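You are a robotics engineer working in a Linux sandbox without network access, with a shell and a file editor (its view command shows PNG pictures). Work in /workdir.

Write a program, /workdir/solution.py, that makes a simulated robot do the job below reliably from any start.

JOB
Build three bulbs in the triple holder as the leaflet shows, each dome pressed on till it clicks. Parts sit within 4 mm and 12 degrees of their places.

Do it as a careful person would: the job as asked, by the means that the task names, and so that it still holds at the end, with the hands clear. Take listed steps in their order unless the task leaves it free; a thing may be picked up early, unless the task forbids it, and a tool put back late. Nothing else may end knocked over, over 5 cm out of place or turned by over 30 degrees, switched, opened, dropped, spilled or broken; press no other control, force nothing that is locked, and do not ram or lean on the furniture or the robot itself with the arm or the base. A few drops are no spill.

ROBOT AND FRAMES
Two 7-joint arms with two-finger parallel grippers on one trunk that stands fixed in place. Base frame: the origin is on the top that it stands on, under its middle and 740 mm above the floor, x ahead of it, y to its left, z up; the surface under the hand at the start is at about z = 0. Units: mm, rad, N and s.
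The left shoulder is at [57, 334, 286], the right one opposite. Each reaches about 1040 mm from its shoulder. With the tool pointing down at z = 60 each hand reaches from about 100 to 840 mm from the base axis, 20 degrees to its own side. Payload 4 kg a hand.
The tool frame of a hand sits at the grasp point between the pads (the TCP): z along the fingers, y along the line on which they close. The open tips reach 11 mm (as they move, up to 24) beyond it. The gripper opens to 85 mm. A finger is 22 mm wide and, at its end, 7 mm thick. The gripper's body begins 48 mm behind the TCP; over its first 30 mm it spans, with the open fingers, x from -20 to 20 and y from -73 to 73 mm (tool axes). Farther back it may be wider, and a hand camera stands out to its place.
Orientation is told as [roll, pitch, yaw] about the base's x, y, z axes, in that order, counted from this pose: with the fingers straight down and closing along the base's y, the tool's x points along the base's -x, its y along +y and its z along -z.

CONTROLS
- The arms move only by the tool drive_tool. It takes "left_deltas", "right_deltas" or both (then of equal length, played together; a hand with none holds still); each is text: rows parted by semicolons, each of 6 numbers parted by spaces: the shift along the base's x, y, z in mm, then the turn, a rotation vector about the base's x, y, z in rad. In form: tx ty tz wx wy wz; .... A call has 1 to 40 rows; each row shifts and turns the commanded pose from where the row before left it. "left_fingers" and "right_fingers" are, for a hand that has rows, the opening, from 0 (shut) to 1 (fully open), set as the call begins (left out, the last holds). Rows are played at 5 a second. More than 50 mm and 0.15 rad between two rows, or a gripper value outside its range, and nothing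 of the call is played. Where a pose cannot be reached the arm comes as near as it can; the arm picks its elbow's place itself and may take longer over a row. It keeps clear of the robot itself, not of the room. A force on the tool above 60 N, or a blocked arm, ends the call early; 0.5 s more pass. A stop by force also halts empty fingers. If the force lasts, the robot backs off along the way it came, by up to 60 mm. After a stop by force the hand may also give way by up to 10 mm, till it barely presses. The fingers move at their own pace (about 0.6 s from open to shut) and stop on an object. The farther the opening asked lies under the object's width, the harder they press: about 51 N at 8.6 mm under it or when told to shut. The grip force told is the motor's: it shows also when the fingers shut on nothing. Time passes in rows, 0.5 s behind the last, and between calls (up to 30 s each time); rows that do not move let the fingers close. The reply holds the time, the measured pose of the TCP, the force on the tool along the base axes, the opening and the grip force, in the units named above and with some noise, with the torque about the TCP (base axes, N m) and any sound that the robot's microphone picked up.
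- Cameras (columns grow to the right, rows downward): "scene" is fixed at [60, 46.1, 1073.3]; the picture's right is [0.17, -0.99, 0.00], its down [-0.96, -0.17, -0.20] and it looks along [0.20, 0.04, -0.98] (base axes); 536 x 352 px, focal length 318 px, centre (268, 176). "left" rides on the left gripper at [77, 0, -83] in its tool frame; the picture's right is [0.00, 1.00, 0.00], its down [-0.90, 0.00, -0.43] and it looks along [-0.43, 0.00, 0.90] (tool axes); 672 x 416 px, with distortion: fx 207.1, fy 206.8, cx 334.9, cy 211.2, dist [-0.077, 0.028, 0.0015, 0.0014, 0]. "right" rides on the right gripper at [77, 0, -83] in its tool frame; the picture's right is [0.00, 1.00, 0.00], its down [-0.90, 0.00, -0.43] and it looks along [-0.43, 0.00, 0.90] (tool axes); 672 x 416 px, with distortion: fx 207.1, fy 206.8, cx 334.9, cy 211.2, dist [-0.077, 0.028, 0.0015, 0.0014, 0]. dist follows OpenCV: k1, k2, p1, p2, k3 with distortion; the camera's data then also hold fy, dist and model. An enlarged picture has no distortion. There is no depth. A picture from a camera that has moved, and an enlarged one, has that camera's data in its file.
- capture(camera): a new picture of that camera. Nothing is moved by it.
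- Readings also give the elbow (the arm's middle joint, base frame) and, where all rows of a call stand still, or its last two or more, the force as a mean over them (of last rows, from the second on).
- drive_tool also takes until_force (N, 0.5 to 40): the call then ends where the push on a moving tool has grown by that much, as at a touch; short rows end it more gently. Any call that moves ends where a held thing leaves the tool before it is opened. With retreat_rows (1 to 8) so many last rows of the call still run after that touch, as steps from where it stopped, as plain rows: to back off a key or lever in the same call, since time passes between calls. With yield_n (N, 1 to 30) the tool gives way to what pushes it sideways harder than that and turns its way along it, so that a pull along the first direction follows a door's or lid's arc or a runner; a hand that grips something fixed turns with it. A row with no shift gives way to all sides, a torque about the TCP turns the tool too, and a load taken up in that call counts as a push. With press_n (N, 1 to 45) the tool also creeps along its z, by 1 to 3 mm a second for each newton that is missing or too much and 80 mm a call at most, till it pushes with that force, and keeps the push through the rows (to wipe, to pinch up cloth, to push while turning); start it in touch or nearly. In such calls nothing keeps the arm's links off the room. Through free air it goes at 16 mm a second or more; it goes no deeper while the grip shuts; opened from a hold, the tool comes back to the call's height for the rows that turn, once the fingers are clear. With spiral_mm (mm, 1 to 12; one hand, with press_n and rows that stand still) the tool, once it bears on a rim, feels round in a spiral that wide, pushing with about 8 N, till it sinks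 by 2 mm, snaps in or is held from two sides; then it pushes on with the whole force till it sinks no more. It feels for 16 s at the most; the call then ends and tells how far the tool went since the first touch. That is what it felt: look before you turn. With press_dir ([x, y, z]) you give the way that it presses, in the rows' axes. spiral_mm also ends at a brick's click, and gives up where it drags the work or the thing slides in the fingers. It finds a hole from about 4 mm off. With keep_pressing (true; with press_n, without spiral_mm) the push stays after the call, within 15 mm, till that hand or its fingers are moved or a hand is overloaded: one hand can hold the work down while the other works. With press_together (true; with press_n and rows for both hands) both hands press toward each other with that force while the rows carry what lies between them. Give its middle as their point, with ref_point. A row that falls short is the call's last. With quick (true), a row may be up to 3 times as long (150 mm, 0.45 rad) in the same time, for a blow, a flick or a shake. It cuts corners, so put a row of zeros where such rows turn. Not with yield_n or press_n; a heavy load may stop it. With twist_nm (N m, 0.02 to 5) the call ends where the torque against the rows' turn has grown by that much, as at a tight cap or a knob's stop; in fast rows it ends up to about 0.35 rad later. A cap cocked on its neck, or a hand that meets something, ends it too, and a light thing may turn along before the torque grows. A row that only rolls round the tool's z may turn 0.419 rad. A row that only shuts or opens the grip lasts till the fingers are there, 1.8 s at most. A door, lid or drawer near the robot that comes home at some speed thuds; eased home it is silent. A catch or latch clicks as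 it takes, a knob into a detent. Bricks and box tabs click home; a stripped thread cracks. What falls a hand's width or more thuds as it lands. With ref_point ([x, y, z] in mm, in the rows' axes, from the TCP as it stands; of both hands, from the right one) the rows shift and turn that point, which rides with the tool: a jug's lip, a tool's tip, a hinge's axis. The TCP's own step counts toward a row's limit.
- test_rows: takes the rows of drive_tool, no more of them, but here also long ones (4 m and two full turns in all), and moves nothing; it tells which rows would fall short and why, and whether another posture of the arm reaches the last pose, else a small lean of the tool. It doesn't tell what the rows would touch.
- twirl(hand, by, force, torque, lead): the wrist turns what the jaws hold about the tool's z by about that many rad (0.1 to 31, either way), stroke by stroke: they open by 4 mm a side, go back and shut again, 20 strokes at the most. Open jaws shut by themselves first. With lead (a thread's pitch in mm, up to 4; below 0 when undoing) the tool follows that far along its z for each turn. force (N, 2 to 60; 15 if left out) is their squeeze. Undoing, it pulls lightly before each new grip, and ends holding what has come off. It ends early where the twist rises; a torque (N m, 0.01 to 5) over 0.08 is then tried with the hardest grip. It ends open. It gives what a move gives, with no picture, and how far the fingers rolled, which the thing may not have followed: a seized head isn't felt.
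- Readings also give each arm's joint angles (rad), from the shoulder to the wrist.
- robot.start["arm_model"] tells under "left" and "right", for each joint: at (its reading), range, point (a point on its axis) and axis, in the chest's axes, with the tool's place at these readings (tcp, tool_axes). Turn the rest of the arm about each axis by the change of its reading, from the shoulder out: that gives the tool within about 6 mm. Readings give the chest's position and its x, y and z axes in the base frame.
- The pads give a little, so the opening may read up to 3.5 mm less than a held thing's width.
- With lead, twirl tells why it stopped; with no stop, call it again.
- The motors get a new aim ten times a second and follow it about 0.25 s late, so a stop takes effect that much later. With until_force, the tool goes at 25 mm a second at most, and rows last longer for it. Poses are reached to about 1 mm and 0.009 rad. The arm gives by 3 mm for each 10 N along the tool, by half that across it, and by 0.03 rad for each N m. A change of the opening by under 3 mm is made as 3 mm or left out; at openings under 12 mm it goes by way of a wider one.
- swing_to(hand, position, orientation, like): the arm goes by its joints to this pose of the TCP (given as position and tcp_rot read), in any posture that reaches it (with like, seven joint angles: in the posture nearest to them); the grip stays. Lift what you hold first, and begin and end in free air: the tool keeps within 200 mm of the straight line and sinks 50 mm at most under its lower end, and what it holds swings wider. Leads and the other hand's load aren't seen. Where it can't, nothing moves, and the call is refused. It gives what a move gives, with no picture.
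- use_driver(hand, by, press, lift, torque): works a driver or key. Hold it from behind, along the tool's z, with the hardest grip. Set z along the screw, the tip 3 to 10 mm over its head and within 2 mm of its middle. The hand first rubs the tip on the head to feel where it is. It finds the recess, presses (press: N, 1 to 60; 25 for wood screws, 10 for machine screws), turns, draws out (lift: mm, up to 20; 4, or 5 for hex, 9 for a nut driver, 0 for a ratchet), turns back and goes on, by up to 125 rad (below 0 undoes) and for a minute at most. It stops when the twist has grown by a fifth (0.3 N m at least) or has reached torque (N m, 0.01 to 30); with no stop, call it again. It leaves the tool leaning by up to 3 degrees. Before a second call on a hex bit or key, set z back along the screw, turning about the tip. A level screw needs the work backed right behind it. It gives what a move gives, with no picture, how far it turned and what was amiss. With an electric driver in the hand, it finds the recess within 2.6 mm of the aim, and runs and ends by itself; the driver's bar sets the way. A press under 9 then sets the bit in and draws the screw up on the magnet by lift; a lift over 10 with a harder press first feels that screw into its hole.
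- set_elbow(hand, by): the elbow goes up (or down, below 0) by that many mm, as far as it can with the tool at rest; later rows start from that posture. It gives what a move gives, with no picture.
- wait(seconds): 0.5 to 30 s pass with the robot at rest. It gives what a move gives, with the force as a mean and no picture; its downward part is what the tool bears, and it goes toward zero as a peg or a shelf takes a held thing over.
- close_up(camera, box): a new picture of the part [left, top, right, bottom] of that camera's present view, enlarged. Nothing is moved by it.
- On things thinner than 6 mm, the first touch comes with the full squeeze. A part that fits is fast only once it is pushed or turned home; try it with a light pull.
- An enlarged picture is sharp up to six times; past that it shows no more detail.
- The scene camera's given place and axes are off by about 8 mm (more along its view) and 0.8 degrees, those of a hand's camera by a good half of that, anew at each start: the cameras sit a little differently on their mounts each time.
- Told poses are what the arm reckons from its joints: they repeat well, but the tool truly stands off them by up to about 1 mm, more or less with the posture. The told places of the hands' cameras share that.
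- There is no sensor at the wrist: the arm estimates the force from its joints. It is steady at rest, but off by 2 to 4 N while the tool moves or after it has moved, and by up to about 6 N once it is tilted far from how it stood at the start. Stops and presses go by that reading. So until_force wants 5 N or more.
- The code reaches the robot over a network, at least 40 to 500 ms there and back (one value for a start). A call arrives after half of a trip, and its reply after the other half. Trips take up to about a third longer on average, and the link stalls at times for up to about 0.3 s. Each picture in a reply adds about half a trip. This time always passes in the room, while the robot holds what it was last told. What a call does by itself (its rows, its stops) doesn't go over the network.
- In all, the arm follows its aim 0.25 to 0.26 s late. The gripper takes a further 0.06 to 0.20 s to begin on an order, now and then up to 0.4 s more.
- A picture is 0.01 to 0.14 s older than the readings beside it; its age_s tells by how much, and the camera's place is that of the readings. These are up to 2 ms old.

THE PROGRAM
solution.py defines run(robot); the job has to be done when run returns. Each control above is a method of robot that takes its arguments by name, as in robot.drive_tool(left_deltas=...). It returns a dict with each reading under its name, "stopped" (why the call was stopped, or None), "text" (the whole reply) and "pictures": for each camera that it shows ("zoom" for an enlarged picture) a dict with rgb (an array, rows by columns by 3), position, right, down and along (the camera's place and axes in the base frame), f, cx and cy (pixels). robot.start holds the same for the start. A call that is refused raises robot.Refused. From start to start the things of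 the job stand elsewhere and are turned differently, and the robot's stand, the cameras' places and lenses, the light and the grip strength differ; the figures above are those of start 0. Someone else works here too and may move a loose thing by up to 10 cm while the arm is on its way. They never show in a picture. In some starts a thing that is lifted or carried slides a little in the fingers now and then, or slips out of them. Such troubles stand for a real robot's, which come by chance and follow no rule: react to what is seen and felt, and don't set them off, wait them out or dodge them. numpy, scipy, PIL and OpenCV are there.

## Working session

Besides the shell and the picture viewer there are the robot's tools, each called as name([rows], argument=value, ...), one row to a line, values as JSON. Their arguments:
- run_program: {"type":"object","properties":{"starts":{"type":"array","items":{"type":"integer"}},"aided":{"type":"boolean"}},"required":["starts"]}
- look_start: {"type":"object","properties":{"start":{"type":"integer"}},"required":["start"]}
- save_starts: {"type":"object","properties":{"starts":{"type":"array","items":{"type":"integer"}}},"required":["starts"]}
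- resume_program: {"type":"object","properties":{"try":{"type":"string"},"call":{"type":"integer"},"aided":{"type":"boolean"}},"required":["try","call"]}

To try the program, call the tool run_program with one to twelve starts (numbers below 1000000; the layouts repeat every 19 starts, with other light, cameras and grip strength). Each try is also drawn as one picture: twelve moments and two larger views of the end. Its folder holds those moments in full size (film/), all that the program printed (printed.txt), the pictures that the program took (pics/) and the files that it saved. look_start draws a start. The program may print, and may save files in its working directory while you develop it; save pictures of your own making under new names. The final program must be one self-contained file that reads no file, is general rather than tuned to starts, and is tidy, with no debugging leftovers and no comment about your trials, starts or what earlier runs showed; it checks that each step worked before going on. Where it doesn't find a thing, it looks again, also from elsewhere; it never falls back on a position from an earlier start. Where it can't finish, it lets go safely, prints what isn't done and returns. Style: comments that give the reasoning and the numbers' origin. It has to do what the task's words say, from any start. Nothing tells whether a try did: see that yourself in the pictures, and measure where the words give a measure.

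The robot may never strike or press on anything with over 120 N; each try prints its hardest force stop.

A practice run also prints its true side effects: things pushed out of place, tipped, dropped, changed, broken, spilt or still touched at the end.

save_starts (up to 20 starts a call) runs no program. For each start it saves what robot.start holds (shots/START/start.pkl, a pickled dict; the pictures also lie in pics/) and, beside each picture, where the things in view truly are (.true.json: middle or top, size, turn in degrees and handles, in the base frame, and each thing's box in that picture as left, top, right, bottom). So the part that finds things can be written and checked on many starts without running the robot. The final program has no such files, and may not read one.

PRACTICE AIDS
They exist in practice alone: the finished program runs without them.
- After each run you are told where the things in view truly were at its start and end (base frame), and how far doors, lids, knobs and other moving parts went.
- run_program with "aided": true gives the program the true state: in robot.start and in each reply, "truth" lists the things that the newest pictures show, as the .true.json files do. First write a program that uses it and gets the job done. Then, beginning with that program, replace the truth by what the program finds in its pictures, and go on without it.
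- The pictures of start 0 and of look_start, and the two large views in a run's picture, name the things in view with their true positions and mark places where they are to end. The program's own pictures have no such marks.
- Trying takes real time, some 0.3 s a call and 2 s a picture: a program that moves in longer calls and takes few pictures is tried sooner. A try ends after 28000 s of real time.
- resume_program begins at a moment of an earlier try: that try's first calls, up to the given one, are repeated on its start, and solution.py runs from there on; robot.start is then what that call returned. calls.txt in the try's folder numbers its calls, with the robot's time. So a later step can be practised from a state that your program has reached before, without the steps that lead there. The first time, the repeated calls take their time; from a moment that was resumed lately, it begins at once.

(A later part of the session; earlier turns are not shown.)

```bash
cd /workdir && cat src/f_job*; cat dev/dbg.py
```

```text
# ---------------------------------------------------------------------------------------------
# The job
# ---------------------------------------------------------------------------------------------

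# Places to look down on: the first set covers the bench, the second sees behind what hid
# something from the first.
STATIONS = (((430, -480), (200, -560), (430, -180), (190, -130), (190, 130), (430, 130), (330, 430)),
            ((560, -350), (320, -600), (320, -330), (100, -200), (320, -20), (100, 200), (320, 280),
             (560, 300), (200, 520)))
FAR, CLOSE = 420.0, 215.0  # camera heights; at the lower the fingers still clear a housing
SPARE = 13.0               # how much wider than a part the fingers open to take it
ASIDE = 55.0               # with a held part this far beside its seat, the camera sees both
MOST_LEAN = 72 * DEG       # beyond this the wrist would touch the top
TRIES = 14                 # troubles to put up with for each kind of part

# A way to take a part: `held` is the part as it will then sit in the tool frame.
Pick = namedtuple("Pick", "arm heading width held")


def heading_of(pose):
    """The bearing of the camera's side of the hand."""
    return bearing(np.cross([0, 0, 1], pose[:3, 1]))


class Job:
    def __init__(self, robot):
        self.room = Room()
        self.link = Link(robot, self.room)
        self.arms = self.link.arms
        self.filled = [0, 0, 0]  # how many parts each socket has
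        self.views = [View(arm.lens, arm) for arm in self.arms]
        self.due = None          # the socket that a part is on its way to, till it is seen there
        self.searches = 0

    def open_sockets(self, kind):
        return [socket for socket, count in enumerate(self.filled) if count == KINDS.index(kind)]

    def wanted(self, kind):
        return sum(count <= KINDS.index(kind) for count in self.filled)

    def socket_pose(self, socket, arm=None):
        return (arm or self.room).holder @ shift(x=(socket - 1) * PITCH)

    def nearest_arms(self, point):
        return sorted(self.arms, key=lambda arm: (not arm.serves(point), apart(point, arm.shoulder)))

    # -- looking --

    def face(self, point, height, arms=None, without=None, penalty=lambda pose: 0):
        """Bring a camera over a point, `height` over the top, and tell whose it is."""
        arms = arms or self.nearest_arms(point)
        options = [(cost + penalty(pose) + 0.5 * rank + 0.3 * arm.parked, arm, pose) for rank, arm in enumerate(arms)
                   for cost, pose in arm.view_poses(point, height - point[2])]
        free = (option for option in sorted(options, key=lambda option: option[0])
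                if option[1].sees(option[2], point, without))
        for _, arm, pose in itertools.islice(free, 12):
            self.link.other(arm).park()
            legs = arm.route_to(pose)
            if legs is not None:
                arm.follow(legs)
                return arm
        raise Trouble("no camera can be brought over the place")

    def look_around(self, stations, height):
        views = []
        for x, y in stations:
            try:
                arm = self.face(np.array([x, y, 0.0]), height, [self.arms[y <= 0]])
            except Trouble:
                continue
            views.append(arm.capture())
            self.room.add_floor(views[-1])
        return views

    def get_ready(self):
        """Raise both hands over the leaflet, bring them in from the walls and square the arms up."""
        for view in self.views:
            self.room.add_floor(view)
        for arm in sorted(self.arms, key=lambda arm: arm.outward * arm.pose[1, 3]):
            for point in (np.r_[arm.pose[:2, 3], HOME_HEIGHT], arm.rest_pose()[:3, 3]):
                way = point - arm.pose[:3, 3]
                steps = np.linspace(0, 1, int(np.linalg.norm(way) / 35) + 2)
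                arm.drive([shift(*way * step) for step in steps])
        for arm in self.arms:
            arm.square_up()

    def survey(self):
        """Find the leaflet and the boards, calibrate the cameras, and then find the parts."""
        for stations in STATIONS:
            self.views += self.look_around(stations, FAR)
            if self.room.find_leaflet() and self.room.find_boards(self.views):
                break
        else:
            raise Trouble("the leaflet or the holder was not found")
        for arm in self.arms:
            self.calibrate(arm)
        self.room.green[:] = False
        for view in self.views:
            self.room.add_floor(view)
        self.room.find_leaflet()
        self.room.find_boards(self.views)
        self.room.holder = self.arms[0].holder
        self.room.note_parts(self.views)
        if any(len(self.room.parts_of(kind)) < 3 for kind in KINDS):
            self.search(*KINDS)

    def calibrate(self, arm):
        """Fit the camera's errors and the holder's pose together, to pictures from several sides."""
        holder = self.room.holder
        board, sockets = holder_edges()
        views = []
        for along, height in ((PITCH, CLOSE), (0, 330), (-PITCH, CLOSE), (0, CLOSE)) * 2:
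            self.face(apply(holder, [along, 0, HOLDER[2]]), height, [arm], 1 + round(along / PITCH),
                      lambda pose: sum(np.cos(heading_of(pose) - heading_of(view.tool)) for view in views) / 2)
            views.append(arm.close_up(apply(holder, board.points)))
            if len(views) < 4:
                continue
            # The camera is off by some 5 mm and half a degree.
            x, share = fit(views, [board] + sum(sockets, []),
                           lambda x: (shift(x[6], x[7]) @ holder @ turn(z=x[8]), x[:6]), np.zeros(9),
                           [5, 5, 5, 0.008, 0.008, 0.008, 8, 8, 0.05], (12, 8, 5, 3, 2, 1, 0.7))
            if share > 0.5:
                arm.fix, arm.holder = x[:6], shift(x[6], x[7]) @ holder @ turn(z=x[8])
                return
        raise Trouble("the holder's outline does not show clearly")

    def search(self, *kinds):
        """Look over the bench again, from other places and lower each time."""
        self.searches += 1
        for station in STATIONS[self.searches % 2]:
            self.room.note_parts(self.look_around([station], max(FAR - 60 * self.searches, CLOSE)))
            if all(len(self.room.parts_of(kind)) >= self.wanted(kind) for kind in kinds):
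                return

    def inspect(self, part):
        """Look at a part closely from above; the part as it is found there."""
        arm = self.face(part.middle, CLOSE, without=part)
        view = arm.close_up(part.middle + ring(52, 0))
        self.room.parts.remove(part)
        self.room.note_parts([view, arm.capture()])
        near = [other for other in self.room.parts_of(part.kind) if apart(other.middle, part.middle) < 30]
        if not near:
            raise Trouble(f"a {part.kind.name} is not where it was")
        found = min(near, key=lambda other: apart(other.middle, part.middle))
        found.failures = part.failures
        if found.kind is HOUSING and found.upright:
            pose = turn_to_pocket(view, found.pose)
            if pose is not None:
                found.pose, found.oriented = pose, True
        return found

    # -- planning --

    def next_pair(self, kind):
        """A part and its socket, paired so that one hand can do both wherever that is possible."""
        def cost(part, socket):
            seat = apply(self.socket_pose(socket), [0, 0, 70])
            direct = any(arm.serves(part.middle) and arm.serves(seat) for arm in self.arms)
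            return (not direct) + (apart(part.middle, seat) / 1000) ** 2

        sockets = self.open_sockets(kind)
        if len(self.room.parts_of(kind)) < len(sockets):
            self.search(kind)
        parts = self.room.parts_of(kind)[:len(sockets)]
        if not parts:
            raise Trouble(f"no {kind.name} was found")
        pairs = min((list(zip(parts, order)) for order in itertools.permutations(sockets)),
                    key=lambda pairs: sum(cost(*pair) for pair in pairs))
        return min(pairs, key=lambda pair: (pair[0].failures, cost(*pair)))

    def picks(self, part, leans):
        """The ways to take a part, the best first."""
        options, headings = [], part.headings()
        for heading, lean in itertools.product(headings, leans):
            pose, width = part.grasp(heading, lean)
            held = Part(part.kind, np.linalg.inv(pose) @ part.pose)
            held.lean = lean
            # A driver is best taken by two of its faces, and by its corners only at need.
            askew = abs(np.sin(2 * (heading - headings[0]))) if part.kind is DRIVER or not part.upright else 0
            for arm in self.arms:
                if arm.room_at(pose, width + SPARE, without=part) > NEAR:
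                    # Room counts for the fingers' sides: their tips are near the top anyway.
                    room = arm.clearance([shift(z=12) @ pose], width + SPARE, without=part)
                    cost = (0.1 * arm.twist(pose) ** 2 + apart(pose[:3, 3], arm.shoulder) / 500
                            - min(room, 15) / 10 + lean ** 2 + held.level() ** 2 + askew / 2)
                    options.append((cost, Pick(arm, heading, width, held)))
        return [pick for _, pick in sorted(options, key=lambda option: option[0])]

    def seatings(self, arm, held, socket):
        """The ways to put a held part into a socket, the best first: the tool's pose with the part
        in its seat, and a pose beside that from which the camera sees both."""
        kind, options = held.kind, []
        rim = self.room.socket_solids()[socket].top
        for yaw in np.arange(0, 360, 180 if kind.keyed else 30) * DEG:
            seat = self.socket_pose(socket, arm) @ shift(z=kind.seat) @ turn(z=yaw) @ np.linalg.inv(held.pose)
            if arm.room_at(seat, kind.width + SPARE, without=socket) < NEAR:
                continue
            for rise in (14, 42, 70):
                above = shift(z=rim + rise - kind.seat) @ seat
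                beside = above @ shift(x=-ASIDE)
                if arm.can_reach(beside) and arm.clearance(
                        arm.leg(beside, above, 3), kind.width, held.points) > WIDE:
                    options.append((0.1 * arm.twist(seat) ** 2 + rise / 60, seat, above, beside))
                    break
        return [option[1:] for option in sorted(options, key=lambda option: option[0])]

    def spots(self):
        """Bare places on the top to set a part down on, the roomiest and most central first."""
        solids, options = self.room.solids(), []
        for x, y in itertools.product(range(120, 640, 30), range(-420, 440, 30)):
            point = np.array([x, y, 0.0])
            room = min(distance_to(solids, point[None] + [0, 0, 5]), self.room.inset(point))
            if room > 42 and self.room.is_bare(point, 30):
                served = sum(arm.serves(point) for arm in self.arms)
                options.append((apart(point, (350, 0)) / 300 - min(room, 90) / 40 - 2 * served, point))
        spots = []
        for _, point in sorted(options, key=lambda option: option[0]):
            if all(apart(point, other) > 60 for other in spots):
                spots.append(point)
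        return spots[:12]

    def landings(self, arm, held, width, spots, upright):
        """The tool's poses that set a held part down on one of the spots: so that it ends upright,
        or else lying."""
        kind = held.kind
        square = abs(held.pose[1, 2]) < 0.1  # its axis lies across the line on which the pads close
        if upright:
            # A part that falls upright from a tilt can as well fall from a little higher.
            ways = [(held.level() + side * tilt * DEG, drop) for tilt in kind.rights for drop in (0, 18, 40)
                    for side in (1, -1) if square and (tilt or (drop, side) == (0, 1))]
        else:
            # A housing that stood on its head is tipped far enough to fall on its side.
            tipped = kind is HOUSING and abs(wrap(held.level() - held.lean)) > 170 * DEG
            ways = [(held.lean + side * 55 * DEG, 0) for side in (1, -1) if tipped] + [(held.lean, 0)]
        for lean, drop in ways:
            if abs(wrap(lean)) > MOST_LEAN:
                continue
            tool = tool_pose([0, 0, 0], 0, lean)
            landed = Part(kind, tool @ held.pose)
            centred = shift(*-landed.middle[:2], drop - landed.points[:, 2].min()) @ tool
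            for spot in spots:
                poses = [shift(*spot) @ turn(z=yaw) @ centred for yaw in np.arange(0, 360, 30) * DEG]
                free = (pose for pose in sorted(poses, key=arm.twist)
                        if arm.room_at(pose, width + SPARE, held.points) > NEAR)
                yield from itertools.islice(free, 3)

    def deliveries(self, part, sockets):
        """The picks that take a standing part straight to one of the sockets, with that socket."""
        picks = [pick for pick in self.picks(part, [0.0]) if pick.width < part.kind.width + 1]
        for socket, pick in itertools.product(sockets, picks):
            if self.seatings(pick.arm, pick.held, socket):
                yield pick, socket

    def removals(self, part, upright):
        """The picks that take a part to a free spot, and leave it upright there or lying."""
        spots = self.spots()
        for pick in self.picks(part, np.arange(-60, 70, 7.5) * DEG):
            if any(True for _ in self.landings(pick.arm, pick.held, pick.width, spots, upright)):
                yield pick, None

    def plans(self, part, socket):
        """What to do with a part, the best first. One that can't go straight to a socket is stood
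        on a free spot; one that can't be stood up from where it lies is first laid down elsewhere."""
        if part.upright and part.oriented:
            sockets = sorted(self.open_sockets(part.kind), key=lambda other: other != socket)
            yield from itertools.islice(self.deliveries(part, sockets), 12)
        yield from itertools.islice(self.removals(part, upright=True), 30)
        if not part.upright:
            yield from itertools.islice(self.removals(part, upright=False), 12)

    # -- handling --

    def fetch(self, part, socket):
        """Take a part by the first plan that the robot can play; tell the arm and the socket."""
        for pick, target in self.plans(part, socket):
            arm = pick.arm
            self.link.other(arm).park()
            grasp, _ = part.grasp(pick.heading, pick.held.lean)
            hover = grasp @ shift(z=-HOVER)
            if abs(arm.gap - pick.width - SPARE) > 2:
                arm.set_gap(pick.width + SPARE)
            legs = arm.route_to(hover, then=[(hover, grasp, False)])
            if legs is not None:
                arm.follow(legs)
                self.take(part, pick)
                return arm, target
        raise Trouble(f"no way to take a {part.kind.name}")

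    def take(self, part, pick):
        """With the hand just over a part: look once more, go down, shut and lift."""
        arm, kind = pick.arm, part.kind
        view = arm.close_up(part.points)
        pose, share = refine(view, kind, part.pose, view.robot)
        if share < 0.4 or apart(pose[:3, 3], part.pose[:3, 3]) > 4:
            raise Trouble(f"a {kind.name} has moved")
        heading = pick.heading + turn_between(part.pose, pose)[2]
        part.pose = pose
        grasp, _ = part.grasp(heading, pick.held.lean)
        if arm.feel(grasp, 12, step=5):
            raise Trouble(f"the fingers met something beside a {kind.name}")
        if np.linalg.norm(arm.pose[:3, 3] - grasp[:3, 3]) > 1.5:
            arm.move(grasp, within=1.2)
        # A thin dome gets about two thirds of the full grip. The pads give by up to 3.5 mm.
        arm.set_gap(pick.width - 5.5 if kind is DOME else 0)
        if not kind.width - 4.5 < arm.gap < pick.width + 2:
            arm.set_gap(pick.width + SPARE)
            raise Trouble(f"the fingers did not get a {kind.name}")
        self.room.parts.remove(part)
        arm.held, arm.held.failures = pick.held, part.failures
        # The pads have pushed it to their middle, wherever the hand stood along their line.
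        aside = apply(np.linalg.inv(grasp), arm.pose[:3, 3])[1]
        arm.held.pose = shift(y=aside) @ np.linalg.inv(arm.pose) @ part.pose
        arm.move(shift(z=25) @ arm.pose, step=10)

    def set_down(self, arm):
        """Put the held part on a free spot, if possible on one from where it can go on."""
        held, spots = arm.held, self.spots()

        def landed(pose, upright):
            part = Part(held.kind, pose @ held.pose)
            if upright and not part.upright:
                part.pose = shift(*part.middle[:2])
            part.failures = held.failures
            return part

        def leads_on(part):
            return any(self.deliveries(part, self.open_sockets(part.kind)) if part.upright
                       else self.removals(part, upright=True))

        for choosy, upright in ((True, True), (True, False), (False, True), (False, False)):
            for pose in itertools.islice(self.landings(arm, held, arm.gap, spots, upright), 18):
                part, hover = landed(pose, upright), shift(z=12) @ pose
                if choosy and not leads_on(part):
                    continue
                legs = arm.route_to(hover, then=[(hover, pose, False)])
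                if legs is not None:
                    arm.follow(legs)
                    arm.feel(shift(z=-4) @ pose, 6, step=1.5)
                    arm.let_go(arm.gap + SPARE)
                    self.room.parts.append(part)
                    arm.back_off(HOVER)
                    return
        raise Trouble(f"no place to set a {held.kind.name} down")

    def find_seat(self, view, arm, socket, hidden):
        """Where a socket's axis is: by the socket itself, or by the rim of the housing in it."""
        pose = self.socket_pose(socket, arm)
        if self.filled[socket]:
            edges, base = [HOUSING.edge], shift(z=HOUSING.home)
        else:
            edges, base = holder_edges()[1][1], shift()
        x, share = fit([view], edges, lambda x: (shift(*x) @ pose @ base, None), [0, 0], [2, 2],
                       (3, 1.5, 0.8), lambda _: hidden)
        if share < 0.4:
            raise Trouble("the seat does not show")
        return shift(*x) @ pose

    def insert(self, arm, socket):
        """Carry the held part to a socket, measure both, lower it into its seat and let go."""
        held, kind = arm.held, arm.held.kind
        for seat, above, beside in self.seatings(arm, held, socket):
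            legs = arm.route_to(beside, then=[(beside, above, False), (above, seat, False)])
            if legs is not None:
                break
        else:
            raise Trouble("no way to the socket")
        self.due = socket
        self.link.sounds.clear()
        arm.follow(legs)
        rim = self.room.socket_solids()[socket].top
        around = apply(self.socket_pose(socket), ring(32, rim - 10))
        for _ in range(3):
            yaw = bearing((seat @ held.pose)[:2, 0])
            view = arm.close_up(np.vstack([around, apply(arm.pose, held.points)]))
            pose, share = measure_held(view, held)
            if share < 0.3:
                raise Trouble(f"the {kind.name} does not show in the hand")
            held.pose = pose
            axis = self.find_seat(view, arm, socket, view.robot | view.cover([apply(view.tool, held.points)], 3))
            seat = shift(*axis[:2, 3], kind.seat) @ turn(z=yaw) @ np.linalg.inv(held.pose)
            above = shift(z=above[2, 3] - seat[2, 3]) @ seat
            arm.move(above)
            if self.lower(arm, seat, rim):
                break
            arm.move(shift(z=above[2, 3] - arm.pose[2, 3]) @ arm.pose, step=10)
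            arm.move(beside)
        else:
            raise Trouble(f"the {kind.name} does not go in")
        # Between a housing's walls the fingers have room to open only a little.
        arm.let_go(kind.width + {DRIVER: 3.5, PLATE: 8}.get(kind, SPARE))
        self.room.built[socket] = kind.top
        arm.move(shift(z=HOVER) @ arm.pose, step=8)

    def lower(self, arm, seat, rim):
        """Lower the held part from over the rim; tell whether it came down as far as it should."""
        kind = arm.held.kind
        arm.sink(shift(z=rim + 2.5 - kind.seat) @ seat)
        if kind is DRIVER:
            return not arm.feel(seat, 7) or arm.pose[2, 3] < seat[2, 3] + 3
        # A socket's chamfer pushes a housing sideways, with 7 N for each mm that it is off.
        arm.feel(shift(z=-6) @ seat, 18 if kind is HOUSING else 7, step=2)
        return arm.pose[2, 3] < seat[2, 3] + {HOUSING: 4, PLATE: 2, DOME: 4}[kind]

    def touch(self, arm, socket, height):
        """Set the shut fingers lightly on what stands in a socket, about this high."""
        top = apply(self.socket_pose(socket, arm), [0, 0, height + tip_reach(0)])
        # Under load the arm gives away from its base, by up to 5 mm; it starts a little short.
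        top -= 1.5 * apply(turn(z=bearing(top - arm.shoulder)), [1, 0, 0])
        arm.set_gap(0)
        poses = [tool_pose(top, heading_of(arm.pose) + step) for step in np.arange(12) * 30 * DEG]
        for pose in sorted(poses, key=lambda pose: abs(arm.coordinates(pose)[1] - arm.coordinates(arm.pose)[1])):
            hover = shift(z=25) @ pose
            if arm.room_at(pose, 0, without=socket) > NEAR:
                legs = arm.route_to(hover, then=[(hover, pose, False)])
                if legs is not None:
                    arm.follow(legs)
                    arm.feel(shift(z=-5) @ pose, 7, step=2.5)
                    return
        raise Trouble("no way to the socket")

    def press(self, arm, socket):
        """Press a dome on its crown, harder each time, till it clicks."""
        def clicked():
            return any("snap" in sound for sound in self.link.sounds)

        self.touch(arm, socket, DOME.top)
        for force in (20, 30, 38, 45, 45):
            if not clicked():
                arm.drive([arm.pose] * 7, press_n=force)
        arm.back_off(25)
        if not clicked():
            raise Trouble("a dome did not click")

    def look_into(self, socket, kind, arms):
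        """Look into a socket from above; tell the arm, and whether the part is in its place."""
        top = apply(self.socket_pose(socket), [0, 0, HOUSING.top])
        arm = self.face(top, 255, arms, socket)
        return arm, is_home(arm.close_up(top + ring(36, 0)), kind, self.socket_pose(socket, arm))

    def finish(self, kind):
        """See whether the part that was due has arrived, and count it."""
        socket = self.due
        arm, home = self.look_into(socket, kind, sorted(self.arms, key=lambda arm: arm.parked))
        if not home:
            self.due = None
            raise Trouble(f"a {kind.name} is not in its place")
        self.room.built[socket] = kind.top
        if kind is DOME:
            self.press(arm, socket)
        self.filled[socket] += 1
        self.due = None

    # -- the whole --

    def recover(self):
        """After a trouble: put down what is held, and look at where the trouble was."""
        for arm in self.arms:
            if arm.parked:
                continue
            place = np.r_[arm.pose[:2, 3], 0]
            if arm.pose[2, 3] < 150:
                arm.back_off(HOVER)
            if arm.held:
                self.set_down(arm)
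            arm = self.face(place, 300)
            self.room.note_parts([arm.capture()])
            return

    def deliver(self, kind):
        """Bring a part to its socket, or else to a spot from where it can be brought there."""
        part, socket = self.next_pair(kind)
        part.failures += 1
        if part.failures > TRIES:
            raise Trouble(f"a {kind.name} can't be brought to its socket")
        arm, socket = self.fetch(self.inspect(part), socket)
        if socket is None:
            self.set_down(arm)
        else:
            self.insert(arm, socket)

    def install(self, kind):
        """Put a part of this kind into every socket."""
        troubles, troubled = 0, False
        while self.open_sockets(kind):
            try:
                if troubled:
                    troubled = False
                    self.recover()
                if self.due is None:
                    self.deliver(kind)
                else:
                    self.finish(kind)
            except Trouble as trouble:
                troubles, troubled = troubles + 1, True
                if troubles > TRIES:
                    raise
                print(f"Trying again: {trouble}.")


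def run(robot):
    job = Job(robot)
    try:
        job.get_ready()
        job.survey()
        for kind in KINDS:
            job.install(kind)
        print("All three bulbs are built.")
    except Trouble as trouble:
        print(f"Stopped: {trouble}.")
    for arm in job.arms:
        try:
            arm.park()
        except Trouble as trouble:
            print(f"The {arm.side} hand stays where it is: {trouble}.")


# ======== dev hooks ========
import pickle,time,functools,traceback
np.set_printoptions(precision=2,suppress=True,linewidth=200)
_S=dict(n=0,job=None,depth=0,t0=time.time())
def log(*a):
    j=_S['job']; t=j.link.readings['clock'] if j else 0
    open("log.txt","a").write(f"{t:7.1f} "+"  "*_S['depth']+" ".join(map(str,a))+"\n")
_print=print
def print(*a):
    log('PRINT',*a); _print(f"{_S['job'].link.readings['clock']:.0f}",*a)
def _d(x):
    if isinstance(x,Part): return f"<{x.kind.name} {x.middle.round(1)} yaw {np.degrees(bearing(x.pose[:2,0])):.0f} zz {x.pose[2,2]:.2f} s{x.score:.2f} t{x.trust:.2f} o{int(x.oriented)}>"
    if isinstance(x,Pick): return f'Pick({x.arm.side} h{x.heading/DEG:.0f} l{x.held.lean/DEG:.0f} w{x.width:.1f})'
    if isinstance(x,Kind): return x.name
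    if isinstance(x,Arm): return x.side
    if isinstance(x,View): return f"V{getattr(x,'n','?')}"
    if isinstance(x,np.ndarray):
        if x.shape==(4,4): return f"P{x[:3,3].round(2)}h{np.degrees(bearing(x[:2,0])):.1f}z{x[:3,2].round(3).tolist()}"
        return str(x.round(3).tolist()) if x.size<12 else f'arr{x.shape}'
    if isinstance(x,(list,tuple)): return '('+', '.join(_d(y) for y in x[:14])+')'
    if isinstance(x,(float,np.floating)): return f'{x:.2f}'
    if callable(x): return 'fn'
    return str(x)
def _wrap(f,name,skip=0,after=None):
    @functools.wraps(f)
    def g(*a,**k):
        log(name,*[_d(x) for x in a[skip:]]); _S['depth']+=1; t=time.process_time()
        try:
            r=f(*a,**k)
            if r is not None or after: log('->',_d(r),after(*a) if after else '',f'cpu{time.process_time()-t:.1f}')
            return r
        except Trouble as e:
            log('!!',e); raise
        finally: _S['depth']-=1
    return g
for _n in 'calibrate search inspect next_pair fetch take set_down find_seat insert lower press touch look_into finish recover face'.split():
    if hasattr(Job,_n): setattr(Job,_n,_wrap(getattr(Job,_n),_n,1,{'calibrate':lambda j,a:f'{a.fix[:3]} {np.degrees(a.fix[3:])} {_d(a.holder)}'}.get(_n)))
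measure_held=_wrap(measure_held,'measure_held'); is_home=_wrap(is_home,'is_home'); turn_to_pocket=_wrap(turn_to_pocket,'pocket')
Room.note_parts=_wrap(Room.note_parts,'note_parts',1,lambda r,v:'\n'+'\n'.join(' '*20+_d(p) for p in r.parts if len(v)>1 or not getattr(p,'_seen',0) and not setattr(p,'_seen',1)))
_vi=View.__init__
def _vinit(self,picture,arm):
    _vi(self,picture,arm); self.n=_S['n']; _S['n']+=1
    pic={k:v for k,v in picture.items() if k!='rgb'}; pic['png']=cv2.imencode('.png',picture['rgb'][...,::-1])[1]
    r=arm.room
    pickle.dump(dict(picture=pic,side=arm.side,readings={k:v for k,v in arm.link.readings.items() if k not in('pictures','truth')},fix=arm.fix,cast=arm.cast,
        held=arm.held and (arm.held.kind.name,arm.held.pose),holder=arm.holder,
        room=dict(outline=r.outline,leaflet=r.leaflet and tuple(r.leaflet),boards=[tuple(b) for b in r.boards],holder=r.holder,built=list(r.built),parts=[(p.kind.name,p.pose) for p in r.parts])),open(f'v{self.n:03d}.pkl','wb'))
    log(f'V{self.n}',arm.side,'f',round(picture['f']))
View.__init__=_vinit
_call=Link.call
def _lcall(self,control,**k):
    r=_call(self,control,**k); _S['calls']=_S.get('calls',0)+1
    side=k.get('hand') or ('left' if 'left_deltas' in k else 'right')
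    log('.',control[:5],side[0],len(k.get(side+'_deltas','').split(';')),{a.replace(side+'_',''):round(b,2) for a,b in k.items() if isinstance(b,(int,float))} or '',r[side+'_position'],'F',r[side+'_ft_force'],'g',r[side+'_finger_gap'],'q3',r[side+'_joint angles'][2],'ez',round(r[side+'_elbow'][2]),r['stopped'] or '',r.get('heard') or '','REACH' if 'out of reach' in r['text'] else '')
    return r
Link.call=_lcall
_test=Arm.test
def _atest(self,legs):
    ok=_test(self,legs)
    if not ok: log('test failed',self.side,_d(legs[-1][1]))
    return ok
Arm.test=_atest
_ji=Job.__init__
def _jinit(self,robot):
    _ji(self,robot); _S['job']=self
Job.__init__=_jinit
_run=run
def run(robot):
    try: _run(robot)
    except Exception:
        log(traceback.format_exc()); raise
    finally: _print('filled',_S['job'].filled,'views',_S['n'],'calls',_S.get('calls'),'cpu',round(time.process_time()),'wall',round(time.time()-_S['t0']))
```

```bash
cd /workdir && cat tmp/lg.sh; ls runs | tail -8; tmp/lg.sh 018_start36 175 330 190 | cut -c1-200 | head -190
```

```text
#!/bin/bash
# lg.sh RUN from to [width]: log between sim times
awk -v a=$2 -v b=$3 '{t=$1+0; if ($1 ~ /^[0-9]+\.[0-9]$/) cur=t} cur>=a && cur<=b' /workdir/runs/$1*/log.txt | sed -E 's/stopped in row ([0-9]+) \([a-z]+ hand\): the force on the tool changed.*told/TOUCH\1/; s/z\[0.0, 0.0, 1.0\]//g; s/  cpu0\.[0-9]//' | cut -c1-${4:-170}
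015_start0
016_start0
017_start0
017_start3
017_start6
018_start27
018_start34
018_start36
  175.0     . drive l 8 {'until_force': 12} [370.5, 158.2, 68.2] F [1.8, 0.4, 1.5] g 66.8 q3 0.271 ez 652   
  176.7     . drive l 3 {'fingers': 0.0} [370.3, 158.2, 68.1] F [1.8, 0.5, 1.5] g 52.1 q3 0.269 ez 652   
  177.9     . drive l 3  [369.5, 158.7, 93.1] F [0.1, 2.7, -0.6] g 52.1 q3 0.297 ez 664   
  177.9   -> (left, 1)
  177.9 insert left 1
  179.1   . drive l 2  [370.2, 158.6, 130.3] F [0.6, 2.7, -0.2] g 52.1 q3 0.326 ez 677   
  181.4   . drive l 8  [329.1, 35.2, 130.0] F [-1.1, 3.9, -0.1] g 52.1 q3 0.075 ez 666   
  183.7   . drive l 8  [289.3, -86.0, 129.8] F [-0.2, 2.3, -0.6] g 52.1 q3 -0.155 ez 636   
  184.5   . drive l 1  [289.7, -86.1, 126.5] F [-0.7, 3.2, -0.1] g 52.1 q3 -0.159 ez 635   
  184.5   V25 left f 347
  184.5   measure_held V25 <housing [-0.4  0.  10.1] yaw -45 zz -1.00 s1.00 t0.00 o0>
  184.5     -> (P[-0.92  0.46 65.9 ]h-45.0z[0.012, -0.002, -1.0], 0.94)
  184.5   find_seat V25 left 1 arr(416, 672)
  184.5     -> P[ 250.9  -124.68    0.  ]h90.2
  186.2   . drive l 2  [250.4, -124.9, 125.5] F [0.5, 3.1, 2.0] g 52.1 q3 -0.166 ez 626   
  186.2   lower left P[ 251.05 -124.99   89.91]h-134.9z[-0.007, -0.01, -1.0] 44.00
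  187.1     . drive l 1  [251.1, -124.5, 119.3] F [-0.6, 3.4, 0.7] g 52.1 q3 -0.166 ez 625   
  187.9     . drive l 1  [250.9, -125.7, 116.4] F [-1.2, 3.7, 0.1] g 52.1 q3 -0.166 ez 622   
  188.7     . drive l 1  [250.7, -124.1, 111.9] F [-0.5, 2.0, 1.2] g 52.1 q3 -0.168 ez 622   
  191.2     . drive l 15 {'until_force': 18} [251.2, -124.5, 104.6] F [-0.4, 3.3, 2.0] g 52.1 q3 -0.169 ez 619 stopped in row 10 (left hand): the force on the tool changed by as much as was 
  191.2     -> False
  192.5   . drive l 3  [251.0, -125.4, 126.4] F [1.6, 2.8, 0.2] g 52.1 q3 -0.178 ez 627   
  193.5   . drive l 2  [288.8, -85.3, 126.6] F [1.0, 1.8, -1.0] g 52.1 q3 -0.178 ez 635   
  193.5   V26 left f 343
  193.5   measure_held V26 <housing [-0.2  0.3  7.9] yaw -45 zz -1.00 s1.00 t0.00 o0>
  193.5     -> (P[-1.6  -0.22 65.77]h-45.0z[0.012, -0.002, -1.0], 0.93)
  193.5   find_seat V26 left 1 arr(416, 672)
  193.5     -> P[ 250.88 -124.94    0.  ]h90.2
  194.8   . drive l 2  [250.7, -125.8, 126.2] F [-0.4, 1.3, 0.0] g 52.1 q3 -0.183 ez 626   
  194.8   lower left P[ 250.07 -125.27   89.78]h-134.9z[-0.007, -0.01, -1.0] 44.00
  195.6     . drive l 1  [249.9, -125.0, 119.3] F [0.5, 2.4, 0.7] g 52.1 q3 -0.187 ez 625   
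  196.4     . drive l 1  [250.2, -125.6, 116.0] F [0.4, 2.4, 1.6] g 52.1 q3 -0.187 ez 622   
  197.3     . drive l 1  [250.1, -125.1, 112.5] F [-0.6, 2.2, -0.1] g 52.1 q3 -0.187 ez 623   
  199.8     . drive l 15 {'until_force': 18} [250.9, -124.7, 104.6] F [1.2, 1.8, 0.5] g 52.1 q3 -0.183 ez 619 stopped in row 9 (left hand): the force on the tool changed by as much as was as
  199.8     -> False
  201.1   . drive l 3  [249.8, -125.3, 127.0] F [-0.2, 0.4, 1.1] g 52.1 q3 -0.194 ez 628   
  202.1   . drive l 2  [289.1, -85.9, 126.4] F [-0.5, 2.1, 0.3] g 52.1 q3 -0.199 ez 633   
  202.1   V27 left f 343
  202.1   measure_held V27 <housing [-0.9 -0.3  7.8] yaw -45 zz -1.00 s1.00 t0.00 o0>
  202.1     -> (P[-1.42 -0.59 65.69]h-45.0z[0.014, -0.002, -1.0], 0.96)
  202.1   find_seat V27 left 1 arr(416, 672)
  202.1     -> P[ 251.05 -125.13    0.  ]h90.2
  203.4   . drive l 2  [250.8, -125.6, 125.5] F [2.0, 1.4, 2.1] g 52.1 q3 -0.206 ez 626   
  203.4   lower left P[ 250.17 -125.     89.7 ]h-134.9z[-0.008, -0.011, -1.0] 44.00
  204.2     . drive l 1  [249.5, -124.8, 119.6] F [0.9, 2.0, 1.4] g 52.1 q3 -0.206 ez 624   
  205.0     . drive l 1  [250.2, -124.4, 114.5] F [-0.2, 2.9, 1.5] g 52.1 q3 -0.204 ez 622   
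  205.8     . drive l 1  [250.5, -125.4, 112.7] F [0.2, 1.4, -0.5] g 52.1 q3 -0.208 ez 621   
  209.5     . drive l 15 {'until_force': 18} [251.1, -125.1, 89.8] F [-0.6, 7.1, 12.1] g 52.1 q3 -0.199 ez 611   
  209.5     -> True
  211.6   . drive l 3 {'fingers': 0.79} [251.0, -125.1, 89.8] F [-0.3, 1.4, 1.0] g 66.8 q3 -0.201 ez 611   
  213.4   . drive l 6  [251.0, -125.6, 124.8] F [-0.2, 1.7, 0.8] g 66.8 q3 -0.218 ez 626   
  214.2   . drive l 1  [250.8, -124.5, 129.1] F [1.1, 1.8, -1.2] g 66.8 q3 -0.218 ez 627   
  214.2 finish housing
  214.2   look_into 1 housing (left, right)
  214.2     face [250.669, -124.893, 94.5] 255 (left, right) 1
  216.5       . drive l 7  [250.6, -48.9, 172.8] F [0.7, 1.2, -1.6] g 66.8 q3 -0.038 ez 670   
  216.5       -> left
  216.5     V28 left f 608
  216.5     is_home V28 housing P[ 250.67 -124.89    0.  ]h90.2
  216.5       -> True
  216.5     -> (left, True)
  216.5 next_pair housing
  216.5   -> (<housing [ 31.9 200.2  58. ] yaw -0 zz 1.00 s0.65 t0.39 o0>, 2)
  216.5 inspect <housing [ 31.9 200.2  58. ] yaw -0 zz 1.00 s0.65 t0.39 o0>
  216.5   face [31.917, 200.191, 58.0] 215.00
  219.9     . drive l 11  [232.2, 275.1, 291.0] F [0.4, 1.2, -0.3] g 66.8 q3 0.314 ez 686   
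  223.0     . drive l 11  [215.4, 598.3, 410.1] F [1.5, 1.8, -0.6] g 66.8 q3 1.272 ez 700   
  226.5     . drive r 10  [413.9, -385.9, 317.5] F [-0.4, -0.5, -0.3] g 85.3 q3 -0.185 ez 703   
  229.6     . drive r 11  [359.2, -56.4, 225.0] F [-1.1, -0.4, 0.2] g 85.3 q3 -0.559 ez 679   
  233.5     . drive r 12  [33.3, 123.4, 130.9] F [-0.6, 0.3, -0.3] g 85.3 q3 -0.705 ez 622   
  235.1     . set_e r 1 {'by': 24.86} [33.4, 123.2, 130.9] F [-0.5, -1.0, -0.6] g 85.3 q3 -0.333 ez 641   
  235.1     -> right
  235.1   V29 right f 429
  235.1   V30 right f 207
  235.1   note_parts (V29, V30)
  235.1     -> None 
                    <housing [ 36.5 199.5  58. ] yaw 0 zz 1.00 s0.76 t1.35 o0>
                    <diode plate [  19.4 -221.     1. ] yaw 0 zz 1.00 s0.89 t0.61 o1>
                    <dome [347.4  16.1  11. ] yaw 0 zz 1.00 s0.81 t0.60 o1>
                    <dome [127.7 -87.   11. ] yaw -0 zz 1.00 s0.85 t0.50 o1>
                    <dome [107.9  -7.6  11. ] yaw 0 zz 1.00 s0.73 t0.47 o1>
                    <driver [ 326.8 -221.6   32. ] yaw 0 zz 1.00 s0.60 t0.46 o1>
                    <driver [ 295.6 -406.3   32. ] yaw 0 zz 1.00 s0.60 t0.36 o1>
                    <driver [ 344.5 -171.3   32. ] yaw 0 zz 1.00 s0.60 t0.35 o1>
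                    <diode plate [ 391.5 -459.4    1. ] yaw 0 zz 1.00 s0.53 t0.31 o1>
                    <diode plate [ 126.1 -473.8    1. ] yaw 0 zz 1.00 s0.53 t0.21 o1> cpu0.1
  235.1   pocket V29 P[ 36.53 199.54   0.  ]h0.0
  235.1     -> P[ 36.53 199.54   0.  ]h114.7
  235.1   -> <housing [ 36.5 199.5  58. ] yaw 115 zz 1.00 s0.76 t1.35 o1>
  235.1 fetch <housing [ 36.5 199.5  58. ] yaw 115 zz 1.00 s0.76 t1.35 o1> 2
  240.9   . drive r 12  [358.8, -55.9, 224.5] F [-1.5, 0.6, 0.4] g 85.3 q3 -0.058 ez 685   
  243.7   . drive r 11  [414.0, -386.6, 317.1] F [-1.6, 0.8, 0.3] g 85.3 q3 0.321 ez 703   
  247.1   . drive r 10  [216.3, -597.5, 409.7] F [-1.2, 0.0, 0.0] g 85.3 q3 0.705 ez 706   
  250.4   . drive l 13  [277.2, 258.1, 256.9] F [1.5, 2.2, -0.4] g 66.8 q3 0.368 ez 707   
  253.2   . drive l 10  [44.4, 184.6, 106.5] F [0.7, 2.1, 1.2] g 66.8 q3 -0.093 ez 683   
  253.2   take <housing [ 36.5 199.5  58. ] yaw 115 zz 1.00 s0.76 t1.35 o1> Pick(left h295 l-22 w54.2)
  253.2     V31 left f 739
  255.9     . drive l 9 {'until_force': 12} [36.2, 197.7, 69.4] F [3.2, 0.7, 0.3] g 66.8 q3 -0.112 ez 664   
  257.3     . drive l 3 {'fingers': 0.0} [36.3, 197.6, 68.6] F [4.0, 2.1, 0.3] g 53.5 q3 -0.112 ez 663   
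  258.5     . drive l 3  [36.2, 197.7, 93.5] F [1.7, 3.9, -0.5] g 53.5 q3 -0.113 ez 679   
  258.5   -> (left, None)  cpu1.3
  258.5 set_down left
  261.4   . drive l 3  [49.8, 168.7, 170.7] F [1.0, 0.7, 0.4] g 53.5 q3 -0.106 ez 700   
  264.0   . drive l 10  [381.9, 114.3, 168.4] F [3.0, 2.1, 1.0] g 53.5 q3 0.187 ez 632   
  265.2   . drive l 3  [360.5, 147.3, 81.3] F [2.6, 1.4, -0.9] g 53.5 q3 0.173 ez 613   
  268.3   . drive l 12 {'until_force': 6} [361.6, 147.0, 68.0] F [0.5, 3.8, 1.0] g 53.5 q3 0.169 ez 605 stopped in row 12 (left hand): the force on the tool changed by as much as was asked; 
  269.8   . drive l 3 {'fingers': 0.78} [361.6, 147.0, 68.0] F [0.7, 3.8, 0.5] g 66.4 q3 0.169 ez 605   
  271.4   . drive l 5  [369.0, 133.6, 104.8] F [0.8, 4.0, -0.2] g 66.4 q3 0.166 ez 618   
  271.4 next_pair housing
  271.4   -> (<housing [360. 150.  58.] yaw 120 zz 1.00 s1.00 t0.00 o0>, 2)
  271.4 inspect <housing [360. 150.  58.] yaw 120 zz 1.00 s1.00 t0.00 o0>
  271.4   face [360.0, 150.0, 58.02] 215.00
  273.2     . drive l 4  [390.6, 95.7, 210.9] F [1.5, 2.1, 0.0] g 66.4 q3 0.154 ez 636   
  275.1     . drive l 6  [293.2, 189.2, 208.7] F [1.2, 2.5, 0.4] g 66.4 q3 0.246 ez 706   
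  276.3     . drive l 3  [293.6, 188.3, 132.2] F [-0.4, 2.0, -0.8] g 66.4 q3 0.229 ez 696   
  276.3     -> left
  276.3   V32 left f 429
  276.3   V33 left f 207
  276.3   note_parts (V32, V33)
  276.3     -> None 
                    <housing [361.5 149.8  58. ] yaw -0 zz 1.00 s0.82 t1.48 o0>
                    <diode plate [  19.4 -221.     1. ] yaw 0 zz 1.00 s0.89 t0.61 o1>
                    <dome [347.4  16.1  11. ] yaw 0 zz 1.00 s0.81 t0.60 o1>
                    <dome [127.7 -87.   11. ] yaw -0 zz 1.00 s0.85 t0.50 o1>
                    <dome [107.9  -7.6  11. ] yaw 0 zz 1.00 s0.73 t0.47 o1>
                    <driver [ 326.8 -221.6   32. ] yaw 0 zz 1.00 s0.60 t0.46 o1>
                    <driver [ 295.6 -406.3   32. ] yaw 0 zz 1.00 s0.60 t0.36 o1>
                    <driver [ 344.5 -171.3   32. ] yaw 0 zz 1.00 s0.60 t0.35 o1>
                    <diode plate [ 391.5 -459.4    1. ] yaw 0 zz 1.00 s0.53 t0.31 o1>
                    <diode plate [ 126.1 -473.8    1. ] yaw 0 zz 1.00 s0.53 t0.21 o1> cpu0.3
  276.3   pocket V32 P[361.52 149.75   0.  ]h-0.0
  276.3     -> P[361.52 149.75   0.  ]h120.6
  276.3   -> <housing [361.5 149.8  58. ] yaw 121 zz 1.00 s0.82 t1.48 o1>
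  276.3 fetch <housing [361.5 149.8  58. ] yaw 121 zz 1.00 s0.82 t1.48 o1> 2
  278.7   . drive l 3  [361.5, 149.3, 108.1] F [0.5, 1.2, -0.1] g 66.4 q3 0.244 ez 671   
  278.7   take <housing [361.5 149.8  58. ] yaw 121 zz 1.00 s0.82 t1.48 o1> Pick(left h331 l0 w54.1)
  278.7     V34 left f 850
  281.4     . drive l 9 {'until_force': 12} [360.2, 151.2, 67.8] F [0.9, 1.4, 1.8] g 66.4 q3 0.201 ez 654   
  282.8     . drive l 3 {'fingers': 0.0} [360.2, 151.1, 68.1] F [0.8, 1.3, 1.8] g 53.5 q3 0.201 ez 654   
  284.0     . drive l 3  [360.6, 151.2, 93.1] F [1.7, 0.9, -0.9] g 53.5 q3 0.23 ez 666   
  284.0   -> (left, 2)
  284.0 insert left 2
  286.0   . drive l 6  [221.7, 12.6, 126.4] F [-1.3, -0.1, 0.7] g 53.5 q3 0.054 ez 677   
  286.0   V35 left f 349
  286.0   measure_held V35 <housing [ 0.5 -0.  10.1] yaw -150 zz -1.00 s1.00 t0.00 o0>
  286.0     -> (P[ 0.52 -1.11 68.06]h-150.0z[0.005, 0.004, -1.0], 0.96)
  286.0   find_seat V35 left 2 arr(416, 672)
  286.0     -> P[251.08 -34.55   0.  ]h90.2
  287.4   . drive l 2  [250.2, -33.4, 125.2] F [-0.8, 3.0, -0.2] g 53.5 q3 0.054 ez 661   
  287.4   lower left P[249.93 -34.24  92.06]h-59.8z[-0.001, -0.006, -1.0] 44.00
  288.2     . drive l 1  [250.5, -34.6, 119.8] F [-0.5, 2.3, -0.2] g 53.5 q3 0.091 ez 659   
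  289.1     . drive l 1  [249.2, -34.5, 117.5] F [-1.5, 2.6, 1.0] g 53.5 q3 0.089 ez 658   
  289.9     . drive l 1  [250.5, -33.9, 115.0] F [0.7, 1.3, 0.1] g 53.5 q3 0.091 ez 657   
  293.5     . drive l 15 {'until_force': 18} [250.4, -34.3, 92.0] F [-0.3, 6.1, 11.4] g 53.5 q3 0.082 ez 648   
  293.5     -> True
  295.3   . drive l 3 {'fingers': 0.79} [250.4, -34.1, 92.0] F [1.7, 3.5, 0.4] g 67.2 q3 0.08 ez 648   
  297.1   . drive l 6  [250.4, -33.8, 127.3] F [-1.0, 4.1, -0.3] g 67.2 q3 0.082 ez 662   
  298.1   . drive l 1  [250.5, -34.3, 131.2] F [-0.3, 2.3, 1.7] g 67.2 q3 0.082 ez 663   
  298.1 finish housing
  298.1   look_into 2 housing (left, right)
  298.1     face [250.432, -34.893, 94.5] 255 (left, right) 2
  299.5       . drive l 3  [211.2, 31.4, 172.1] F [-0.7, 3.2, -0.3] g 67.2 q3 0.077 ez 694   
  299.5       -> left
  299.5     V36 left f 602
  299.5     is_home V36 housing P[250.43 -34.89   0.  ]h90.2
  299.5       -> True
  299.5     -> (left, True)
  299.5 next_pair driver
  299.5   -> (<driver [ 326.8 -221.6   32. ] yaw 0 zz 1.00 s0.60 t0.46 o1>, 1)
  299.5 inspect <driver [ 326.8 -221.6   32. ] yaw 0 zz 1.00 s0.60 t0.46 o1>
  299.5   face [326.779, -221.641, 32.0] 215.00
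  303.0     . drive l 11  [382.9, 321.6, 290.9] F [0.1, 2.6, 1.8] g 67.2 q3 0.531 ez 706   
  305.9     . drive l 11  [214.6, 597.9, 409.9] F [0.4, 1.3, 0.1] g 67.2 q3 1.079 ez 706   
  309.5     . drive r 13  [259.4, -258.9, 131.7] F [1.0, -0.1, -0.3] g 85.3 q3 -0.021 ez 705   
  309.5     -> right
  309.5   V37 right f 492
  309.5   V38 right f 207
  309.5   note_parts (V37, V38)
  309.5     -> None 
                    <driver [ 322.6 -223.2   32. ] yaw -77 zz 1.00 s0.84 t1.47 o1>
                    <driver [ 344.2 -173.4   32. ] yaw 27 zz 1.00 s0.75 t1.27 o1>
                    <diode plate [  19.4 -221.     1. ] yaw 0 zz 1.00 s0.89 t0.61 o1>
                    <dome [347.4  16.1  11. ] yaw 0 zz 1.00 s0.81 t0.60 o1>
                    <dome [127.7 -87.   11. ] yaw -0 zz 1.00 s0.85 t0.50 o1>
                    <dome [107.9  -7.6  11. ] yaw 0 zz 1.00 s0.73 t0.47 o1>
                    <driver [ 298.6 -400.2   32. ] yaw 0 zz 1.00 s0.60 t0.30 o1>
                    <diode plate [ 392.1 -462.6    1. ] yaw 0 zz 1.00 s0.67 t0.28 o1>
                    <diode plate [ 126.1 -473.8    1. ] yaw 0 zz 1.00 s0.53 t0.21 o1> cpu0.3
  309.5   -> <driver [ 322.6 -223.2   32. ] yaw -77 zz 1.00 s0.84 t1.47 o1>
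  309.5 fetch <driver [ 322.6 -223.2   32. ] yaw -77 zz 1.00 s0.84 t1.47 o1> 1
```

```bash
cd /workdir && tmp/lg.sh 018_start36 155 176 190 | cut -c1-200 | tail -40; python tmp/show.py 018_start36 22 24 25 27; cat tmp/show.py tmp/off.py
```

```text
  164.5   . drive l 6  [250.6, -214.9, 127.0] F [-0.6, 1.1, 1.1] g 66.8 q3 -0.033 ez 584   
  165.3   . drive l 1  [250.4, -214.6, 131.3] F [0.0, 1.6, 0.0] g 66.8 q3 -0.033 ez 585   
  165.3 finish housing
  165.3   look_into 0 housing (left, right)
  165.3     face [250.907, -214.893, 94.5] 255 (left, right) 0
  166.8       . drive l 3  [251.3, -138.0, 172.6] F [0.5, 4.1, -0.3] g 66.8 q3 0.017 ez 636   
  166.8       -> left
  166.8     V21 left f 602
  166.8     is_home V21 housing P[ 250.91 -214.89    0.  ]h90.2
  166.8       -> True
  166.8     -> (left, True)
  166.8 next_pair housing
  166.8   -> (<housing [371.6 156.   58. ] yaw -0 zz 1.00 s0.61 t0.46 o0>, 1)
  166.8 inspect <housing [371.6 156.   58. ] yaw -0 zz 1.00 s0.61 t0.46 o0>
  166.8   face [371.615, 155.981, 58.0] 215.00
  170.2     . drive l 10  [304.5, 193.8, 131.3] F [1.1, 3.8, -0.4] g 66.8 q3 0.339 ez 695   
  170.2     -> left
  170.2   V22 left f 429
  170.2   V23 left f 207
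  170.2   note_parts (V22, V23)
  170.2     -> None 
                    <housing [371.1 158.4  58. ] yaw -0 zz 1.00 s0.84 t1.51 o0>
                    <dome [347.4  16.1  11. ] yaw 0 zz 1.00 s0.81 t0.60 o1>
                    <diode plate [  19.4 -221.     1. ] yaw 0 zz 1.00 s0.89 t0.61 o1>
                    <dome [127.7 -87.   11. ] yaw -0 zz 1.00 s0.85 t0.50 o1>
                    <dome [107.9  -7.6  11. ] yaw 0 zz 1.00 s0.73 t0.47 o1>
                    <driver [ 326.8 -221.6   32. ] yaw 0 zz 1.00 s0.60 t0.46 o1>
                    <housing [ 31.9 200.2  58. ] yaw -0 zz 1.00 s0.65 t0.39 o0>
                    <driver [ 295.6 -406.3   32. ] yaw 0 zz 1.00 s0.60 t0.36 o1>
                    <driver [ 344.5 -171.3   32. ] yaw 0 zz 1.00 s0.60 t0.35 o1>
                    <diode plate [ 391.5 -459.4    1. ] yaw 0 zz 1.00 s0.53 t0.31 o1>
                    <diode plate [ 126.1 -473.8    1. ] yaw 0 zz 1.00 s0.53 t0.21 o1> cpu0.3
  170.2   pocket V22 P[371.14 158.38   0.  ]h-0.0
  170.2     -> P[371.14 158.38   0.  ]h12.7
  170.2   -> <housing [371.1 158.4  58. ] yaw 13 zz 1.00 s0.84 t1.51 o1>
  170.2 fetch <housing [371.1 158.4  58. ] yaw 13 zz 1.00 s0.84 t1.51 o1> 1
  172.6   . drive l 3  [371.9, 158.4, 107.5] F [1.7, 0.9, 1.6] g 66.8 q3 0.321 ez 668   
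  172.6   take <housing [371.1 158.4  58. ] yaw 13 zz 1.00 s0.84 t1.51 o1> Pick(left h328 l0 w54.2)
  172.6     V24 left f 844
  175.0     . drive l 8 {'until_force': 12} [370.5, 158.2, 68.2] F [1.8, 0.4, 1.5] g 66.8 q3 0.271 ez 652   
exec(open('/workdir/tmp/off.py').read())
run=sys.argv[1]; ns=[int(a) for a in sys.argv[2:]]
cols=1 if len(ns)==1 else 2 if len(ns)<=4 else 3 if len(ns)<=9 else 4
tile([bgr(V(run,n)) for n in ns],cols,sc=min(1,1600/672/cols))
import glob,pickle,json,types,time,sys,os
src=''.join(open(f).read() for f in sorted(glob.glob('/workdir/src/[a-z]_*.py')))
exec(compile(src,'/workdir/tmp/all.py','exec')); open('/workdir/tmp/all.py','w').write(src)
np.set_printoptions(precision=2,suppress=True,linewidth=170)
EXTRA={0:[('lamp driver',185,-191,170)],1:[('diode plate',131,-651,0)],5:[('lamp driver',111,-398,-18)],8:[('lamp driver',86,-419,-176)],15:[('lamp driver',122,-441,7),('housing board',205,159,-63)],17:[('diode plate',126,-470,0)]}
def truth(s):
    s%=19; th={}
    for c in('scene','left','right'):
        for t in json.load(open(f'/workdir/shots/{s}/pics/000_{c}.true.json'))['things']: th[(t['name'],*t['centre'][:2])]=t['yaw']
    return [(*k,v) for k,v in th.items()]+EXTRA.get(s,[])
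NAME={'housing':'bulb housing','driver':'lamp driver','diode plate':'diode plate','dome':'bulb dome'}
def rundir(s): return glob.glob(f'/workdir/runs/01[234]_start{s}')[0]
def load(f,room=None,fix=None):
    d=pickle.load(open(f,'rb'))
    rd=dict(d['readings']); rd['pictures']={'left':d['picture'],'right':d['picture']}
    link=Link(types.SimpleNamespace(start=rd),room or Room()); arm=[a for a in link.arms if a.side==d['side']][0]
    arm.cast=d['cast']; arm.fix=d['fix'] if fix is None else fix
    v=View(d['picture'],arm); v.d=d; return v
def overlay(v,sets,sc=1,col=(255,0,255),im=None):
    if im is None: im=cv2.resize(v.picture['rgb'],None,fx=sc,fy=sc,interpolation=cv2.INTER_CUBIC)[...,::-1].copy()
    for P in sets:
        P=P[v.depth(P)>5]
        if len(P)<3: continue
        uv=v.pixels(P); uv=uv[hull_of(uv)]
        cv2.polylines(im,[np.round(((uv+.5)*sc-.5)*16).astype(np.int32)],True,col,1,cv2.LINE_AA,4)
    return im
def survey(s):
    room=Room(); R=rundir(s)
    V=[load(f,room) for f in sorted(glob.glob(R+'/start_*.pkl'))+sorted(glob.glob(R+'/sv*.pkl'))]
    for v in V: room.add_floor(v)
    return room,V
KN={k.name:k for k in KINDS}
def V(run,n):
    """view n of a job run (run = prefix like '015' or '016_start3')"""
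    R=glob.glob(f'/workdir/runs/{run}*')[0] if '_' not in run else f'/workdir/runs/{run}'
    d=pickle.load(open(f'{R}/v{n:03d}.pkl','rb')); d['picture']['rgb']=cv2.imdecode(d['picture'].pop('png'),1)[...,::-1].copy()
    room=Room(); r=d['room']; room.outline=r['outline']; room.leaflet=r['leaflet'] and Solid(*r['leaflet']); room.boards=[Solid(*b) for b in r['boards']]
    room.holder=r['holder']; room.built=r['built']; room.parts=[Part(KN[k],p) for k,p in r['parts']]
    rd=dict(d['readings']); rd['pictures']={'left':d['picture'],'right':d['picture']}
    link=Link(types.SimpleNamespace(start=rd),room); arm=[a for a in link.arms if a.side==d['side']][0]
    arm.cast=d['cast']; arm.fix=d['fix']; arm.holder=d['holder']
    if d['held']: arm.held=Part(KN[d['held'][0]],d['held'][1])
    v=View(d['picture'],arm); v.d=d; v.room=room; v.n=n; return v
def tile(ims,cols,out='/workdir/tmp/m.png',sc=1):
    ims=[cv2.resize(i,None,fx=sc,fy=sc,interpolation=cv2.INTER_AREA) for i in ims]
    H=max(i.shape[0] for i in ims); W=max(i.shape[1] for i in ims); M=np.zeros(((len(ims)+cols-1)//cols*H,cols*W,3),np.uint8)
    for k,i in enumerate(ims): M[k//cols*H:k//cols*H+i.shape[0],k%cols*W:k%cols*W+i.shape[1]]=i
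    cv2.imwrite(out,M)
def bgr(v):
    im=v.picture['rgb'][...,::-1].copy(); cv2.putText(im,str(getattr(v,'n','')),(3,20),0,0.7,(0,255,255),2); return im
def marks(v,edges,pose,im,sc=1,col=(255,0,255)):
    for e in edges:
        pr=lambda p:v.pixels(apply(pose,p)); P,N=trace(e,pr,128)
        for uv,s in zip(pr(P),v.shows(pr(P))):
            if s: cv2.circle(im,tuple(np.round(((uv+.5)*sc-.5)*16).astype(int).tolist()),10,col,-1,cv2.LINE_AA,4)
    return im
```

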